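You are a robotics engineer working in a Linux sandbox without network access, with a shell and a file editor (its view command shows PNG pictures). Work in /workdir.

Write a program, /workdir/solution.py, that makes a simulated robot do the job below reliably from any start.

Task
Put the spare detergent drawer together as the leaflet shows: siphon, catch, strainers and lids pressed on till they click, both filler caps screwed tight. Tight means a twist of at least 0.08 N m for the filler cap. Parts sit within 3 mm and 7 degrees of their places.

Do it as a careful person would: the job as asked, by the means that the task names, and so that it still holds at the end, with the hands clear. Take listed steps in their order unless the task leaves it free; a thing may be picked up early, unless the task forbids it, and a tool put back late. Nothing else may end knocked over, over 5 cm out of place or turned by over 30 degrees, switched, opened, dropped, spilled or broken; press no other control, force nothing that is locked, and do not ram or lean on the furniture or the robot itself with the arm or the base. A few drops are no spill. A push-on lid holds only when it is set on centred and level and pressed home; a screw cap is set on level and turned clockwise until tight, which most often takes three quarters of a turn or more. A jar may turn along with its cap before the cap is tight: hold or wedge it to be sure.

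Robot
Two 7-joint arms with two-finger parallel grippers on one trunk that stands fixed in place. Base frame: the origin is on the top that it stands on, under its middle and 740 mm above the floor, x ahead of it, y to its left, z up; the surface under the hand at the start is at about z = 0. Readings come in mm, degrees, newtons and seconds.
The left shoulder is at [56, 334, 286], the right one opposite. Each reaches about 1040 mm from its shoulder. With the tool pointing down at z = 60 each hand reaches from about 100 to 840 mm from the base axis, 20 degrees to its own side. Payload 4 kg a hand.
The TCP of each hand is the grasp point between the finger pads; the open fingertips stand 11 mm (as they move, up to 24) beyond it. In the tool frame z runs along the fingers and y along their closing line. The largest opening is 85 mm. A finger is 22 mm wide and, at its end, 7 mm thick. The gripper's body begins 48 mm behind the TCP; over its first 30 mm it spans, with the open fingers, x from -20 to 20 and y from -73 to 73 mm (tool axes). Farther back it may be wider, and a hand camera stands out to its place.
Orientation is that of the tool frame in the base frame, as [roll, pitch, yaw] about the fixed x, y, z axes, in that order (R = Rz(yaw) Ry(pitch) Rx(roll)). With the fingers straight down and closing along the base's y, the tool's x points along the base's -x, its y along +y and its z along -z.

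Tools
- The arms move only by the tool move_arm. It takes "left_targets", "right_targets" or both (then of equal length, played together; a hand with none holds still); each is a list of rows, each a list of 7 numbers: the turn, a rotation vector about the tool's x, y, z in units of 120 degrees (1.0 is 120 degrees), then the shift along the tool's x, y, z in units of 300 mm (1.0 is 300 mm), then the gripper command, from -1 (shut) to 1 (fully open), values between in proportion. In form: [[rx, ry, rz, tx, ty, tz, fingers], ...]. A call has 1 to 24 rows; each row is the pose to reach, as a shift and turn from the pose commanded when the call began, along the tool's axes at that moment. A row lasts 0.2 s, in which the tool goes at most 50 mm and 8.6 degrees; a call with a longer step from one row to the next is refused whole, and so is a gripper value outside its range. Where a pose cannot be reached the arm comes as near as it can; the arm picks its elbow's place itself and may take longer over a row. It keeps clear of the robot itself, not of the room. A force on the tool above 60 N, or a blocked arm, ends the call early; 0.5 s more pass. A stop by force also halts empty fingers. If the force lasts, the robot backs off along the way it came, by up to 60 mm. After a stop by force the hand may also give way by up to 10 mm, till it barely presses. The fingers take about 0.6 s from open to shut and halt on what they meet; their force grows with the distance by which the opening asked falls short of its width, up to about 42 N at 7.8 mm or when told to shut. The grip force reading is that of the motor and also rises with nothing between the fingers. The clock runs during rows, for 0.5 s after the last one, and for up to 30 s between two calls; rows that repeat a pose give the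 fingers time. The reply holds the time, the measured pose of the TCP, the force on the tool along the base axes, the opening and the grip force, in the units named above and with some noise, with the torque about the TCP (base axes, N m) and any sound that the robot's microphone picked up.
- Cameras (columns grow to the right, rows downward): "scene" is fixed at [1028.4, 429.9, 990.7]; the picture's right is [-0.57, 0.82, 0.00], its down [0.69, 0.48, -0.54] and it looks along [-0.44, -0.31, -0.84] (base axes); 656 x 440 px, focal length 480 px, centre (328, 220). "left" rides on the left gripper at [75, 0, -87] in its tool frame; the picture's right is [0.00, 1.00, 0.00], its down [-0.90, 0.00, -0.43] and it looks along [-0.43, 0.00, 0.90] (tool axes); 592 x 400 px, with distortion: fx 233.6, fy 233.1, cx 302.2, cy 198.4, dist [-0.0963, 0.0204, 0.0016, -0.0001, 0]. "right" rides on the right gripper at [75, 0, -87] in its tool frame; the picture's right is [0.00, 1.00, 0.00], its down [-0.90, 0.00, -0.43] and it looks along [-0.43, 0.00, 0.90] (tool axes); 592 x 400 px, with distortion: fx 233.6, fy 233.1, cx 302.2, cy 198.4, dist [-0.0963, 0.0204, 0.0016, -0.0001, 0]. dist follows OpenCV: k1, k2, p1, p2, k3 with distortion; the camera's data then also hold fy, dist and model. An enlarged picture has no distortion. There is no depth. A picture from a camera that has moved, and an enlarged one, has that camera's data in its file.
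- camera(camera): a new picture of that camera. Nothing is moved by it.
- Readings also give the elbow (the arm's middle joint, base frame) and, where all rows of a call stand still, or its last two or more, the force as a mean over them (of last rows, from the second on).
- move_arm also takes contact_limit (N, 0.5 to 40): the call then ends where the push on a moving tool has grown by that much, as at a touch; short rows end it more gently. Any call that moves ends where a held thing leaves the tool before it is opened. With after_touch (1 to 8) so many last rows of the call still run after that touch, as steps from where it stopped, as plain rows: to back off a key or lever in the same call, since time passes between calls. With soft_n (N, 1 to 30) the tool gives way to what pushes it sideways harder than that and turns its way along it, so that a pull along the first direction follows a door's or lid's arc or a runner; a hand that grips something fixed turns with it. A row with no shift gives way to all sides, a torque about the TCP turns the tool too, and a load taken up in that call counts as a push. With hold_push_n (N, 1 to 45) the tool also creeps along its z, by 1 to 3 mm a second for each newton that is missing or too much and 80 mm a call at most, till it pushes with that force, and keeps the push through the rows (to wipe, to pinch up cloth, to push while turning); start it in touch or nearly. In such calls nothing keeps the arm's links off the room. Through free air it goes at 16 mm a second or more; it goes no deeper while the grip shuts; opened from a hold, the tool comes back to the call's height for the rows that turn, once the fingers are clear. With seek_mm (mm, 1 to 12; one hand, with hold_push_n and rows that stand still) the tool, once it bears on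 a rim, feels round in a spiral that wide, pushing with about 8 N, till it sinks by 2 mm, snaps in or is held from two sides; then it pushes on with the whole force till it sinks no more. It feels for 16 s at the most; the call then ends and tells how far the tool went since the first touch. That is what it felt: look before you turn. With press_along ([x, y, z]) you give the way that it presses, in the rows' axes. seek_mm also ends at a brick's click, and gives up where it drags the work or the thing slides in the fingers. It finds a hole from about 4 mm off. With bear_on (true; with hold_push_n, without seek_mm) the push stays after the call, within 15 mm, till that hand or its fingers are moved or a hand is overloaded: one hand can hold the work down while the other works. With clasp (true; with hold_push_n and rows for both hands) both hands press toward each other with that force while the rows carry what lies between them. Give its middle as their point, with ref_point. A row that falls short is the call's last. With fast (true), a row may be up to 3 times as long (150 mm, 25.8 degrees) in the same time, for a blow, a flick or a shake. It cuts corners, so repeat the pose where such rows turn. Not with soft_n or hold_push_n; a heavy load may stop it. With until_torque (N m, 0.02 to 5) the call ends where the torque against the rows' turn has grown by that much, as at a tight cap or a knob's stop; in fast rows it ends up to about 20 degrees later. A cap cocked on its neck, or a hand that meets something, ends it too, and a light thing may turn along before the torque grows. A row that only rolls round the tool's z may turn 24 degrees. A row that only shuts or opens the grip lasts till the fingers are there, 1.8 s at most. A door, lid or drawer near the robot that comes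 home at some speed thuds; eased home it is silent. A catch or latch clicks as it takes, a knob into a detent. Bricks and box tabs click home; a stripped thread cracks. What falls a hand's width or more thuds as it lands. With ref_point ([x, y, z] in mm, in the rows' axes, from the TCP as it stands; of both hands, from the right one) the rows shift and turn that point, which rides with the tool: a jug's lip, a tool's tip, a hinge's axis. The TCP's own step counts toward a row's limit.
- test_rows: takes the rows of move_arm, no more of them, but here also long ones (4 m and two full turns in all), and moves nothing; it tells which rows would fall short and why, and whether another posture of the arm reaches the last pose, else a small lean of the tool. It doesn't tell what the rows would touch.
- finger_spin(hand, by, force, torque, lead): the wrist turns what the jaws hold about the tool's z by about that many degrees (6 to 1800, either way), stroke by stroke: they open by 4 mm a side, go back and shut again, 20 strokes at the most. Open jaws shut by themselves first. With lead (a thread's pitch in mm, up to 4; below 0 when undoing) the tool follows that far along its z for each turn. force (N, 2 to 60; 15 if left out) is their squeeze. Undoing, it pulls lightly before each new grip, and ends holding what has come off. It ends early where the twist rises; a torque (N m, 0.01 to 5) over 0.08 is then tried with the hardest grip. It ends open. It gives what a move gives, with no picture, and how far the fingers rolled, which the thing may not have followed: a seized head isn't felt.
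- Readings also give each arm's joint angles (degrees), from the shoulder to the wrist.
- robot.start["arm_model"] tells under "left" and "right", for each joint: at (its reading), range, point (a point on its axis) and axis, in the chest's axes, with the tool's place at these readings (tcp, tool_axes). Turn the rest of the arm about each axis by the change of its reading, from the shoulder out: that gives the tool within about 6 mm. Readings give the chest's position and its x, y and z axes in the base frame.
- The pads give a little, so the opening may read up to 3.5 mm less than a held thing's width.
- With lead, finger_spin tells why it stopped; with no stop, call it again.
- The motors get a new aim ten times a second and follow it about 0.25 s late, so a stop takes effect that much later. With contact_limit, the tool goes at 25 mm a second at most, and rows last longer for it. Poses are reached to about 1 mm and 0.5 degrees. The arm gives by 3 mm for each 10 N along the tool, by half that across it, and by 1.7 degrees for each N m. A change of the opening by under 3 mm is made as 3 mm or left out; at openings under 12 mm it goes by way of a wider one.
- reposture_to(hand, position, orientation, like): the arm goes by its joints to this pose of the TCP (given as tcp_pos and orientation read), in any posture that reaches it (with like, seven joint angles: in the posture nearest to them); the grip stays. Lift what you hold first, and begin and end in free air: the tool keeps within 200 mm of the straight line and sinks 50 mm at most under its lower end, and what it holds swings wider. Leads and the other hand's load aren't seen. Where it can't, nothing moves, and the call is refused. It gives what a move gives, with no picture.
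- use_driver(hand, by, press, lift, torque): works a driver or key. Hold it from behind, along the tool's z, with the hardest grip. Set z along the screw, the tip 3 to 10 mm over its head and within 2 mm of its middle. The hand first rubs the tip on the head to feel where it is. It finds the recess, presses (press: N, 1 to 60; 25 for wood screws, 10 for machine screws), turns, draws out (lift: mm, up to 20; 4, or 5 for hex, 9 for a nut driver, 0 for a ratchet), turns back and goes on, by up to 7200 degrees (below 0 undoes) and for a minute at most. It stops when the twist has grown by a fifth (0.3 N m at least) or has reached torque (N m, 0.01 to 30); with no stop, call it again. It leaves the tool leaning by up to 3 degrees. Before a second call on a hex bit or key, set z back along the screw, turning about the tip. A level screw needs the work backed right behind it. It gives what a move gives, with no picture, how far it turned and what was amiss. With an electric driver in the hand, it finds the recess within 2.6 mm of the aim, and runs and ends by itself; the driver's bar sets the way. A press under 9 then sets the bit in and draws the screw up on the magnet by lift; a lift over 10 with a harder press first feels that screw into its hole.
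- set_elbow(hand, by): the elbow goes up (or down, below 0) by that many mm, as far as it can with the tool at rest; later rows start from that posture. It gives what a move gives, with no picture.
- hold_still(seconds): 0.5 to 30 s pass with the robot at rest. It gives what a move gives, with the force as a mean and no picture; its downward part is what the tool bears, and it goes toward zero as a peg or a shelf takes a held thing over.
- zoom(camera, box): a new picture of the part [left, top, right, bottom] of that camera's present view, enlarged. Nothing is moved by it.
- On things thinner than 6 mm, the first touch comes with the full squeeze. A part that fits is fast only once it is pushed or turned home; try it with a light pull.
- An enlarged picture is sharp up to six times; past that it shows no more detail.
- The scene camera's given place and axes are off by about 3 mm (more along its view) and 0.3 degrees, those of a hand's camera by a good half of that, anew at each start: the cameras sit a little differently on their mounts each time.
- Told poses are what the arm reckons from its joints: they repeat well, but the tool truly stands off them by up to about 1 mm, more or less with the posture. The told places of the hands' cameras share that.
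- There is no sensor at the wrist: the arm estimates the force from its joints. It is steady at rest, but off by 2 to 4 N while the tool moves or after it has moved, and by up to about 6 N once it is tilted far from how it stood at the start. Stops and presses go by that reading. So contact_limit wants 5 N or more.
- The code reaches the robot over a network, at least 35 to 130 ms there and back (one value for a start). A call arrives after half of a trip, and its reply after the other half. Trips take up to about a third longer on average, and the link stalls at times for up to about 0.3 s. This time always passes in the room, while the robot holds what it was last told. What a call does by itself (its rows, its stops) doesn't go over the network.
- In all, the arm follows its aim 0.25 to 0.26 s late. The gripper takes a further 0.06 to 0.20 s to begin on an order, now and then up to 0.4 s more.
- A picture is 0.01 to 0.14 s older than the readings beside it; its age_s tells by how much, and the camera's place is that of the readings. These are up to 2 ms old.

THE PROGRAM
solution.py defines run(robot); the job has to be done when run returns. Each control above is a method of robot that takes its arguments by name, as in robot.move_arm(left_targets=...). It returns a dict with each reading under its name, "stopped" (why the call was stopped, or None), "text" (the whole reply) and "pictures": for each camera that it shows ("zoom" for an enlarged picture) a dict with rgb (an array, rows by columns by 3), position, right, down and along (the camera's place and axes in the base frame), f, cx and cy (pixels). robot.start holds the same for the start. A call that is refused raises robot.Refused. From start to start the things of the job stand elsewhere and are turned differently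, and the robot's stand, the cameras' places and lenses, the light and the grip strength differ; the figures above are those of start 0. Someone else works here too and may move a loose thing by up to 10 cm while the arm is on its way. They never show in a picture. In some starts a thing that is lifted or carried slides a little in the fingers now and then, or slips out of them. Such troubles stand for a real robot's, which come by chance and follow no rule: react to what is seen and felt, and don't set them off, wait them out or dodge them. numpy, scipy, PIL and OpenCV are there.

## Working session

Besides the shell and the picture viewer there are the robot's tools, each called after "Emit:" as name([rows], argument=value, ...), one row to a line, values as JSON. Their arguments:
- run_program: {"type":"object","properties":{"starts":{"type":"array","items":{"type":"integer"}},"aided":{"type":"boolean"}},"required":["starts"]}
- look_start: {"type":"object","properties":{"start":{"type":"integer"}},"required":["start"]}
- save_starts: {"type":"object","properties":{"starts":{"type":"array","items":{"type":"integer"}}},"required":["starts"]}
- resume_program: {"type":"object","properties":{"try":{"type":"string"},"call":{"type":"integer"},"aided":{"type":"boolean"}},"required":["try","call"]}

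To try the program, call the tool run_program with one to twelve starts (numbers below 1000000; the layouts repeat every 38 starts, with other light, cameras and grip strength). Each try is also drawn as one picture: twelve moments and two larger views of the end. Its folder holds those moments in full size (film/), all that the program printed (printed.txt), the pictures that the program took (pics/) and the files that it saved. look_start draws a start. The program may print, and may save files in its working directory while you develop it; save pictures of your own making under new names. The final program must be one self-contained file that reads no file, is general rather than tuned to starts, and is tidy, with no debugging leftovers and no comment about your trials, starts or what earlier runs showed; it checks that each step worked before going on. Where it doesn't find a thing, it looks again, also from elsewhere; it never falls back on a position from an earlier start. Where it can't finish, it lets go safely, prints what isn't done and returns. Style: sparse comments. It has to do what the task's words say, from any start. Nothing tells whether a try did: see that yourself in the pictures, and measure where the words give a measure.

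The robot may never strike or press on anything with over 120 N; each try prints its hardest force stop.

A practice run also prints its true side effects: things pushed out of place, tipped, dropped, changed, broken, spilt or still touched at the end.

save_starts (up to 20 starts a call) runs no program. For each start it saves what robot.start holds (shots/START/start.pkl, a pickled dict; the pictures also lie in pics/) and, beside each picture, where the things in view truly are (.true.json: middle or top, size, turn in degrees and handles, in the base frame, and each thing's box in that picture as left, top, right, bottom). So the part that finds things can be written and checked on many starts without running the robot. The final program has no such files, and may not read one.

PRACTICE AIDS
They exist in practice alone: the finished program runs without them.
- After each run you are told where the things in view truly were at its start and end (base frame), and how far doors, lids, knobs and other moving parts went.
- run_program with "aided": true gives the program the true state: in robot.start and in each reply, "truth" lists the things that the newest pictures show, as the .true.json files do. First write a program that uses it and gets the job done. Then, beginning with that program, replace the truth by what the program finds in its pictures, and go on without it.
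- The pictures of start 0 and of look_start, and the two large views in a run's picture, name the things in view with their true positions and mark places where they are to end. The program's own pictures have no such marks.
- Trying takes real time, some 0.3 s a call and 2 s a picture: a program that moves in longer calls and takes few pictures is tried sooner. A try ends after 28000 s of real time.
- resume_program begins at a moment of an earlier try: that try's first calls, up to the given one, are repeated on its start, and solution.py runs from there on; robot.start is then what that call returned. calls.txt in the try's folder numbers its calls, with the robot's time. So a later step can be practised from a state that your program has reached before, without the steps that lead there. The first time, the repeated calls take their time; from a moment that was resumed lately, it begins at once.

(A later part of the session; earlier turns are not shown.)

```bash
cd /workdir && ls && wc -l src/*.py solution.py && diff -r src /tmp/src_062 && echo same && awk 'length>120{print FILENAME": "FNR": "length}' src/*.py; ls -d tries/* 2>/dev/null | tail -5
```

```text
dev
ep
ex
fastall
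lay.py
lg
meas.py
mont.py
ortho.py
pics
rs
runs
shots
solution.py
src
start0
sum
t1.py
t10.py
t11.py
t12.py
t13.py
t14.py
t15.py
t16.py
t17.py
t18.py
t19.py
t2.py
t20.py
t21.py
t22.py
t23.py
t24.py
t25.py
t26.py
t27.py
t28.py
t29.py
t3.py
t30.py
t31.py
t32.py
t33.py
t34.py
t35.py
t36.py
t4.py
t5.py
t6.py
t7.py
t8.py
t9.py
tr
trb
v
   241 src/a_geometry.py
   330 src/b_parts.py
   188 src/c_vision.py
    87 src/d_arm.py
   156 src/e_hand.py
   384 src/f_plan.py
   135 src/g_search.py
   395 src/h_sight.py
   493 src/i_job.py
  2513 solution.py
  4922 total
same
```

```bash
cd /workdir && python3 dev/build.py dev/spy.py dev/e9.py && cat dev/e9.py && cat src/i_job.py
```

```text
def _guard(name):
    f=getattr(Job,name)
    def g(self,*a):
        try: return f(self,*a)
        except Trouble: raise
        except Exception: log(traceback.format_exc()[-1200:]); print('CRASH'); raise
    setattr(Job,name,g)
for _n in('survey','assemble','withdraw'): _guard(_n)
_run=run
def run(robot):
    _run(robot); log('cpu',time.process_time())


# ---------------------------------------------------------------- the job

class Job(Sight):
    def close_on(self, hand, part, width, sure=Z):
        """Grip a part whose place is known best along the tool's direction sure."""
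        hand.grip(0)
        if not width - 4 < hand.opening < width + 2.5:
            closed = hand.opening
            hand.grip(max(closed, width) + 2 * PLAY)
            raise Trouble(f'the fingers closed to {closed:.0f} mm on the {part.name}')
        part.put(part.T, hand)
        hand.load, hand.held_width = part, hand.opening
        part.gripped, part.sure, part.trust, part.mishaps = part.local, unit(sure * (1, 0, 1)), 1.0, 0

    def let_go(self, hand, base=None):
        part, hand.load = hand.load, None
        if part.base is hand:
            part.put(part.T, base)
        hand.grip(hand.opening + 2 * PLAY)

    def free_height(self, hand, tool, top):
        """How far above a tool pose the hand and its load are still well clear of everything."""
        heights = np.arange(0, top, 3.0)
        boxes = hand.boxes().at(raised(np.tile(tool, (len(heights), 1, 1)), heights))
        near = (boxes.gap(self.room.obstacles()) < 6) | (lowest(boxes) < 10)
        return heights[near].max(initial=0) + 3

    def take(self, part, leg):
        """Pick a part up; if it lies otherwise than planned for, only note how it lies."""
        take, i = leg.take, leg.index
        hand, width, rise = take.hand, take.grasps.widths[i], take.rise[i]
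        planned = part.T @ take.turn[i]

        def lying():
            turns = part.T @ part.kind.symmetries
            return turns[angle_between(turns, planned).argmin()]

        def tool(height=0.0):
            return raised(lying() @ take.grasps.poses[i], height)

        self.travel(hand, tool(rise), take.q[i], tool())
        hand.grip(width + 2 * PLAY)
        for again in (False, True):  # twice if the looks from above and from close by disagree
            if part.base is None and part is not self.tray:
                self.scan(hand, hand.look(), [part])
            if not part.known or not hand.is_at(tool(rise), 10):
                return
            hand.move(tool(rise))
            height = self.free_height(hand, tool(), rise)
            hand.approach(tool(height))
            found = self.identify(part, [hand.look(around(part.shape, part.T, 12))], part.T, 0.6)
            if found.worth < 0.15 and found.score < self.SHARP:
                raise Trouble(f'the {part.name} is no longer where it was')
            stayed = np.linalg.norm(apply(found.T, part.shape.middle) - part.middle) < 2.5
            if again or stayed and (part.kind.is_small or found.worth > 0.75 * part.worth):
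                break
            hand.move(tool(rise))
        part.put(found.T)
        if not hand.is_at(tool(height), 15):
            return self.rise(hand)
        hand.approach(tool(height))
        if gripper_boxes(width).at(tool()).gap(self.room.obstacles(part))[0] < -0.5:
            hand.grip(width + 2 * LEAST_PLAY)
        part.glimpses = []
        hand.move(tool(), contact_limit=12)
        self.close_on(hand, part, width, hand.T[2, :3])
        self.rise(hand)
        self.check_load(hand)

    def roomier_place(self, part, planner):
        """The twist that takes a part that is hemmed in to where a hand can take it, or else toward more room."""
        obstacles, choices = self.room.obstacles(part), []
        now = part.shape.boxes.at(part.T).gap(obstacles)[0]
        for bearing, by, swing in itertools.product(range(0, 360, 20), (12, 28, 50), range(-40, 41, 20)):
            twist = np.r_[by * turn(Z, bearing) @ X, np.radians(swing) * Z]
            poses = np.array([twisted(part.T, share * twist, part.middle) for share in (0.3, 0.65, 1)])
            way = part.shape.boxes.at(poses)
            gaps = np.minimum(way.gap(obstacles, 30.0), self.room.wall_gap(way))
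            if gaps.min() > min(now, 0) - 1:
                choices.append((0.1 * by + 0.1 * abs(swing) - gaps[-1], twist))
        if not choices:
            raise Trouble(f'the {part.name} is wedged in')
        twists = [twist for _, twist in sorted(choices, key=lambda choice: choice[0])]
        good = (twist for twist in twists[:50:2] if planner.can_take(twisted(part.T, twist, part.middle)))
        return next(good, twists[0])

    def work_free(self, part, planner):
        """Drag a part that neither hand can take, with the shut fingertips on top of it."""
        middle, T, twist = part.middle, part.T, self.roomier_place(part, planner)
        top = middle + (part.shape.boxes.at(T).beyond(Z[None])[0, 0] - middle[2]) * Z
        tools = [pose(turn(Z, yaw) @ turn(Y, 180 + lean), top) @ pose(p=-(fingertip(0) + 4) * Z)
                 for yaw in range(0, 360, 30) for lean in (0, -25, 25)]
        touches = Grasps((inverse(T) @ tool, 0, 0.0) for tool in tools)
        offers = [Offers(self.room, hand, part, T, touches, 0.1) for hand in self.hands]
        offer = min(offers, key=lambda offer: offer.cost.min())
        if not feasible([offer]):
            part.forget()
            raise Trouble(f'neither hand can get at the {part.name}')
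        hand, i = offer.hand, offer.cost.argmin()
        tool = T @ offer.turn[i] @ touches.poses[i]
        self.travel(hand, shifted(tool, offer.rise[i] * Z), offer.q[i], tool)
        hand.grip(0)
        part.tumbled = True
        self.scan(hand, hand.look(), [part])
        if part.known and np.abs(part.middle - middle).max() < 4 and np.abs(part.T[2, 2] - T[2, 2]) < 0.15:
            part.glimpses = []
            hand.approach(shifted(tool, 8 * Z))
            hand.feel(shifted(tool, (middle[2] - top[2] - 8) * Z), 2, contact_limit=6)
            hand.feel(twisted(hand.aim, twist, middle), 4, hold_push_n=8, press_along=(-hand.T[2, :3]).tolist())
            self.rise(hand)
            self.scan(hand, hand.look(), [part])

    def hand_over(self, part, meeting):
        first, second = part.base, part.base.other

        def tool(distance):
            return part.T @ meeting.grasp @ pose(p=-distance * Z)

        self.travel(first, meeting.giving, meeting.first)
        self.check_load(first)
        self.travel(second, tool(70), meeting.second)
        second.grip(meeting.width + 2 * PLAY)
        start = second.aim
        try:
            for distance in (70, 28):
                if distance < 70:
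                    second.approach(tool(distance))
                views = [second.look(around(part.shape, part.T, 8))]
                found = self.measure(part, views, spread(1.2, 0.7))
                if found.score < 0.35:
                    raise Trouble(f'the {second.name} hand does not see the {part.name}')
                self.note_hold(part, found, views)
            second.move(tool(0), contact_limit=10)
            self.close_on(second, part, meeting.width)
        except Trouble:
            second.feel(start, 20)
            raise
        self.let_go(first)
        first.move(first.aim @ pose(p=-70 * Z), 20)
        self.check_load(second)

    def set_down(self, part, leg):
        hand, give = part.base, leg.give

        def tool(height=0.0):
            return raised(leg.target @ give.turn[0] @ inverse(part.local), height)

        self.travel(hand, tool(give.rise[0]), give.q[0], tool())
        hand.approach(tool(self.free_height(hand, tool(), give.rise[0]) + 10))
        hand.feel(tool(-4), 3, contact_limit=6)
        self.let_go(hand)
        part.put(leg.target)
        self.rise(hand)

    def feel_in(self, hand, part, tool):
        """Dip the part at likely spots round its reckoned seat until it gets past the rim."""
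        seat, ahead = part.home[:3, :3], hand.T[:3, 0] * (1, 1, 0)
        random = np.random.default_rng(0)
        guesses = random.normal(size=(900, 2)) * 0.7 + random.normal(size=(900, 1)) * 0.8 * (unit(ahead) @ seat)[:2]
        guesses = np.r_[[[0, 0]], guesses[:700], np.clip(2.2 * guesses[700:], -4.5, 4.5)]
        chances = np.ones(len(guesses))
        nearness = np.exp(-(((guesses[:, None] - guesses) / part.play) ** 2).sum(-1) / 2)
        for attempt in range(20):
            spot = seat[:, :2] @ guesses[(nearness @ chances).argmax() if attempt else 0]
            hand.move(shifted(tool(part.entry + 2.5), spot), 6, **({} if attempt else {'contact_limit': 18}))
            hand.feel(shifted(tool(part.entry - 4), spot), 1.2, contact_limit=6)
            if part.offset[2] < part.entry - (2 if part.joint == 'screw' else 3):
                return
            chances *= 1 - 0.95 * np.exp(-(((guesses - part.offset[:2]) / part.play) ** 4).sum(-1))
        raise Trouble(f'the {part.name} does not go into its place')

    def press(self, hand, clicks):
        """Push harder and harder until there is a click, making up for the arm's giving way sideways."""
        start, rest = hand.T[:3, 3], hand.force
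        inward = (hand.arm.shoulder - start) * (1, 1, 0) / 750
        aside, per_newton = np.zeros(3), 0.2 * inward * (inward @ inward)
        for force in (12, 20, 28, 36, 45):
            if hand.clicks > clicks:
                break
            hand.push(force, aside=force * per_newton - aside)
            aside = force * per_newton
            per_newton = (aside + ((hand.force - rest) / 6 + start - hand.T[:3, 3]) * (1, 1, 0)) / force
        if hand.clicks <= clicks:
            hand.feel(shifted(hand.aim, -2.5 * Z), 0.5, 3)
        hand.push(8, 4, aside=-0.75 * aside)
        return hand.clicks > clicks

    def press_on_top(self, hand, part, clicks):
        """Press a part that stands in its seat with the shut fingertips."""
        top = apply(part.home, part.shape.high * Z)
        self.rise(hand, top[2] + 20)
        hand.grip(0)
        tip = apply(hand.T, (-9 * np.clip(4 * hand.T[2, 0], -1, 1), 0, fingertip(0)))
        over = shifted(hand.T, top - tip)
        hand.approach(shifted(over, 10 * Z))
        hand.feel(shifted(over, -4 * Z), 2, contact_limit=6)
        return self.press(hand, clicks)

    def has_popped(self):
        """Whether a joint has been heard to pop open and not to click again."""
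        return sum(hand.clicks for hand in self.hands) < sum(part.fast and part.joint == 'click' for part in self.parts)

    def is_tight(self, hand, cap):
        """Grip the cap, pin the drawer to the table through it and feel whether the cap resists turning."""
        hand.grip(0)
        if abs(hand.opening - hand.held_width) > 3:
            hand.grip(hand.held_width + 2 * PLAY)
            cap.forget()
            raise Trouble(f'the {cap.name} has come off its neck')
        hand.push(15, 5)
        start = hand.moment[2]
        for _ in range(6):
            hand.push(15, 3, 2)
            if hand.moment[2] - start > 0.35:
                break
        tight = hand.moment[2] - start > 0.35
        hand.push(1, 4)
        hand.grip(hand.held_width + 2 * PLAY)
        return tight

    def centre_on(self, hand, cap):
        """Set the open fingers upright round the cap, their tips just above the lid."""
        hand.grip(hand.held_width + 2 * PLAY)
        self.check_drawer(hand, cap)
        upright = aligned(hand.T[:3, 2], -Z) @ hand.T[:3, :3]
        hand.feel(pose(upright, cap.home[:3, 3] + (fingertip(hand.held_width) + 2.5) * Z), 4, contact_limit=8)

    def press_lid(self, hand, cap):
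        """Press a lid home again, with a fingertip on either side of its cap."""
        hand.grip(hand.held_width + PLAY)
        hand.feel(shifted(hand.aim, -10 * Z), 2, contact_limit=6)
        self.press(hand, hand.clicks)
        hand.feel(shifted(hand.aim, 5 * Z))
        self.centre_on(hand, cap)

    def screw(self, hand, cap):
        self.let_go(hand, cap.parent)
        self.centre_on(hand, cap)
        for _ in range(10):
            reply = hand.call('finger_spin', hand=hand.name, by=180, torque=0.06, lead=3)
            self.centre_on(hand, cap)
            tight = reply['stopped'] and self.is_tight(hand, cap)
            if self.has_popped():
                self.press_lid(hand, cap)
            if tight:
                return
        raise Trouble(f'the {cap.name} does not get tight')

    def insert(self, part, give):
        """Put a held part in its place; if things stand otherwise than planned for, only note how."""
        hand, rise = part.base, give.rise[0]

        def tool(height=0.0):
            return shifted(part.home @ give.turn[0], height * Z) @ inverse(part.local)

        if part.joint == 'screw':
            sweep = hand.boxes().at(tool() @ part.kind.symmetries[::2]).flat()
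            if sweep.gap(self.room.other_arm(hand, 20))[0] < 0:
                self.make_way(hand.other, sweep)
        self.travel(hand, tool(rise), give.q[0], tool())
        for close in (False, True):
            if close:
                hand.move(tool(rise))
                hand.approach(tool(self.free_height(hand, tool(), rise)))
            before = tool()
            self.check_load(hand)
            self.check_drawer(hand, part)
            if np.linalg.norm((tool() - before)[:3, 3]) > 12 or angle_between(tool(), before) > 8:
                return self.rise(hand)
        clicks = hand.clicks
        self.feel_in(hand, part, tool)
        hand.feel(shifted(hand.aim, -(part.offset[2] + 1) * Z), 4, contact_limit=8)
        if part.joint == 'screw':
            self.screw(hand, part)
        elif part.joint == 'click':
            self.press(hand, clicks)
            self.let_go(hand, part.parent)
            part.put(part.home, part.parent)
            if hand.clicks <= clicks and not self.press_on_top(hand, part, clicks):
                raise Trouble(f'the {part.name} does not click')
        else:
            if part.offset[2] > 2:
                hand.push(12)
                hand.push(1, 5)
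            if part.offset[2] > 3.5:
                raise Trouble(f'the {part.name} sticks on its way in')
            self.let_go(hand, part.parent)
        part.put(part.home, part.parent)
        part.fast, part.tumbled = True, False
        self.rise(hand, 130)
        if part.joint == 'click' and self.has_popped():
            self.press_on_top(hand, part, hand.clicks)
            self.rise(hand, 130)
        self.check_drawer(hand, part)
        if part.joint == 'loose':
            views = [hand.look(around(part.shape, part.T, 10))]
            if self.measure(part, views, spread((0.7, 0.7, 2), 1)).score < 0.2:
                part.forget()
                raise Trouble(f'the {part.name} has not stayed in its place')

    def better_place(self, waiting, failures):
        """A pose near the drawer's own at which the hands can reach the seats of some parts."""
        tray, now = self.tray, self.tray.T
        built, drawer = self.built()
        seats = apply(inverse(now), [apply(part.home, part.shape.middle) for part in waiting])
        shoulders = np.array([hand.arm.shoulder for hand in self.hands])
        obstacles, choices = self.room.obstacles(*built), []
        for bearing, by, swing in itertools.product(range(0, 360, 20), (20, 40, 65, 90), range(-27, 28, 9)):
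            twist = np.r_[by * turn(Z, bearing) @ X, np.radians(swing) * Z]
            way = np.array([twisted(now, share * twist, now[:3, 3]) for share in (0.35, 0.7, 1)])
            radii = np.linalg.norm((apply(way[-1], seats)[:, None] - shoulders)[..., :2], axis=-1)
            room = np.minimum(radii - 245, 715 - radii).max(1).min()
            if drawer.boxes.at(way).gap(obstacles).min() > 2:
                choices.append((0.15 * by + 0.2 * abs(swing) - min(room, 13), way[-1]))
        for _, T in sorted(choices, key=lambda choice: choice[0])[:40]:
            tray.put(T)
            good = all(Planner(self.room, part, failures).can_seat(8) for part in waiting)
            tray.put(now)
            if good:
                return T
        raise Trouble(f'the place of the {waiting[0].name} is out of reach')

    def slide_drawer(self, failures):
        """Slide the drawer a little by its flap, away from the arm that it stands too close to."""
        flap = self.parts[0]
        target = self.better_place([part for part in self.parts if not part.fast], failures)
        take = min(Planner(self.room, flap).at_rest(flap.T), key=lambda offer: offer.cost.min())
        hand, i = take.hand, take.cost.argmin()
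        if not flap.fast or not np.isfinite(take.cost[i]):
            raise Trouble('the drawer cannot be slid')

        def tool(height=0.0):
            return shifted(flap.T @ take.turn[i] @ take.grasps.poses[i], height * Z)

        self.travel(hand, tool(take.rise[i]), take.q[i], tool())
        hand.grip(take.grasps.widths[i] + 2 * PLAY)
        self.check_drawer(hand, flap)
        hand.move(tool(take.rise[i]))
        hand.move(tool(), contact_limit=12)
        hand.grip(0)
        self.tray.put(target)
        hand.feel(tool(), 3, contact_limit=20)
        hand.grip(take.grasps.widths[i] + 2 * PLAY)
        self.rise(hand, 130)
        self.check_drawer(hand, flap)

    def vessels_near(self, point):
        """The tanks and the tray that a small part may have fallen into from a point, the likeliest first."""
        vessels = [t for t in self.things if t.kind.is_vessel and (t.fast or t is self.tray) and t.distance(point) < 60]
        return sorted(vessels, key=lambda t: t.distance(point) + 20 * (t is self.tray))

    def recover(self, part):
        """After a step has gone wrong: see who still holds what, and get the hands clear."""
        part.mishaps += 1
        if part.gripped is not None and not part.known:
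            part.gripped, part.looks, part.hideouts = None, 0, self.vessels_near(part.last_seen)
        if part.tumbled and part.base is None and part.mishaps % 4 == 0:
            part.forget()
        for hand in self.hands:
            with contextlib.suppress(Trouble):
                if hand.load:
                    hand.feel(hand.aim, stay=3)
            with contextlib.suppress(Trouble):
                self.rise(hand)

    def find_again(self, part, failures=0):
        part.tumbled = True
        centre, radius = (self.tray.middle, 450) if part.last_seen is None else (part.last_seen, 130)
        self.search([part], centre * (1, 1, 0), radius + 50 * failures, (200, 330), [])

    def persist(self, part, step, done):
        """Repeat a step with a part until something is done, in other ways where it fails."""
        failures = 0
        for count in range(40):
            if done():
                return
            try:
                if not part.known and part.looks > 15 and part.hideouts and part.is_pourable:
                    self.get_out(part, part.hideouts[0])
                    continue
                if not part.known:
                    self.find_again(part, failures)
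                step(part, Planner(self.room, part, failures + count // 8))
            except Trouble:
                failures += 1
                if failures > 12:
                    raise
                self.recover(part)
        raise Trouble(f'the {part.name} does not get to its place')

    def follow(self, part, leg):
        if not part.carried:
            self.take(part, leg)
        elif leg.meeting:
            self.hand_over(part, leg.meeting)
        elif leg.target is not None:
            self.set_down(part, leg)
        else:
            self.insert(part, leg.give)

    def toward_seat(self, part, planner):
        if not part.carried and not planner.can_seat():
            self.slide_drawer(planner.failures)
        elif planner.can_take():
            self.follow(part, planner.next_leg(part.carried and part.mishaps > 1))
        elif part.is_pourable and (vessel := self.vessel_round(part, part.T)):
            self.get_out(part, vessel)
        else:
            self.work_free(part, planner)

    def toward_table(self, part, planner):
        if planner.can_take():
            self.follow(part, planner.next_leg(by_table=True))
        else:
            self.work_free(part, planner)

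    def put_aside(self, part):
        part.fast = False
        self.persist(part, self.toward_table,
                     lambda: part.known and not part.carried and not self.tray.encloses(part.middle))

    def get_out(self, part, vessel):
        """Get a part out of a tank or the tray that it has fallen into."""
        for thing in self.parts:
            if thing.base is vessel and thing.joint == 'loose':
                self.put_aside(thing)
        seated, stood = vessel.fast, vessel.T

        def empty(_, planner):
            self.pour(vessel, *planner.pouring(stood))

        def put_back(_, planner):
            leg = planner.failures < 2 and planner.has_room(stood, 0) and planner.carry(stood)
            self.set_down(vessel, leg or planner.next_leg(by_table=True))

        part.forget()
        part.looks, part.hideouts = 0, [other for other in part.hideouts if other is not vessel]
        vessel.fast, vessel.content = False, part
        with contextlib.suppress(Trouble):
            self.persist(vessel, empty, lambda: vessel.content is None)
            if not seated:
                self.find_again(part)
        if not seated:
            self.persist(vessel, put_back, lambda: not vessel.carried)

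    def pour(self, vessel, leg, tools, spot):
        if not vessel.carried:
            return self.take(vessel, leg)
        hand = vessel.base
        self.travel(hand, tools[0], leg.give.q[0], tools[-1])
        for tool in tools[1:]:
            hand.approach(tool)
        for height in (15, 0, 15, 0, 15, 0):
            hand.move(shifted(tools[-1], height * Z))
        hand.move(shifted(tools[-1], 30 * Z), 3)
        vessel.content.last_seen, vessel.content = spot, None
        self.rise(hand)

    def next_part(self):
        return next((part for part in self.parts if not part.fast), None)

    def assemble(self):
        """Bring the parts to their places in the leaflet's order, also those that had to come out again."""
        for _ in range(3 * len(self.parts)):
            if part := self.next_part():
                self.persist(part, self.toward_seat, lambda: self.next_part() is not part)

    def withdraw(self):
        """Set down what is still held and get the hands clear."""
        for hand in self.hands:
            with contextlib.suppress(Trouble):
                leg = hand.load and Planner(self.room, hand.load).next_leg(by_table=True)
                if leg and leg.target is not None:
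                    self.set_down(hand.load, leg)
            with contextlib.suppress(Trouble):
                if hand.load:
                    hand.feel(shifted(hand.aim, -lowest(hand.boxes().at(hand.T))[0] * Z), contact_limit=6)
                    self.let_go(hand)
                self.rise(hand, 180)


def run(robot):
    job = Job(robot)
    try:
        job.survey()
        job.assemble()
    except Exception as trouble:
        print(f'Stopped: {trouble}.')
    job.withdraw()
    undone = [part.name for part in job.parts if not part.fast] + ['a joint that popped open'] * job.has_popped()
    print('Not done: ' + ', '.join(undone) + '.' if undone else 'The drawer is put together.')
```

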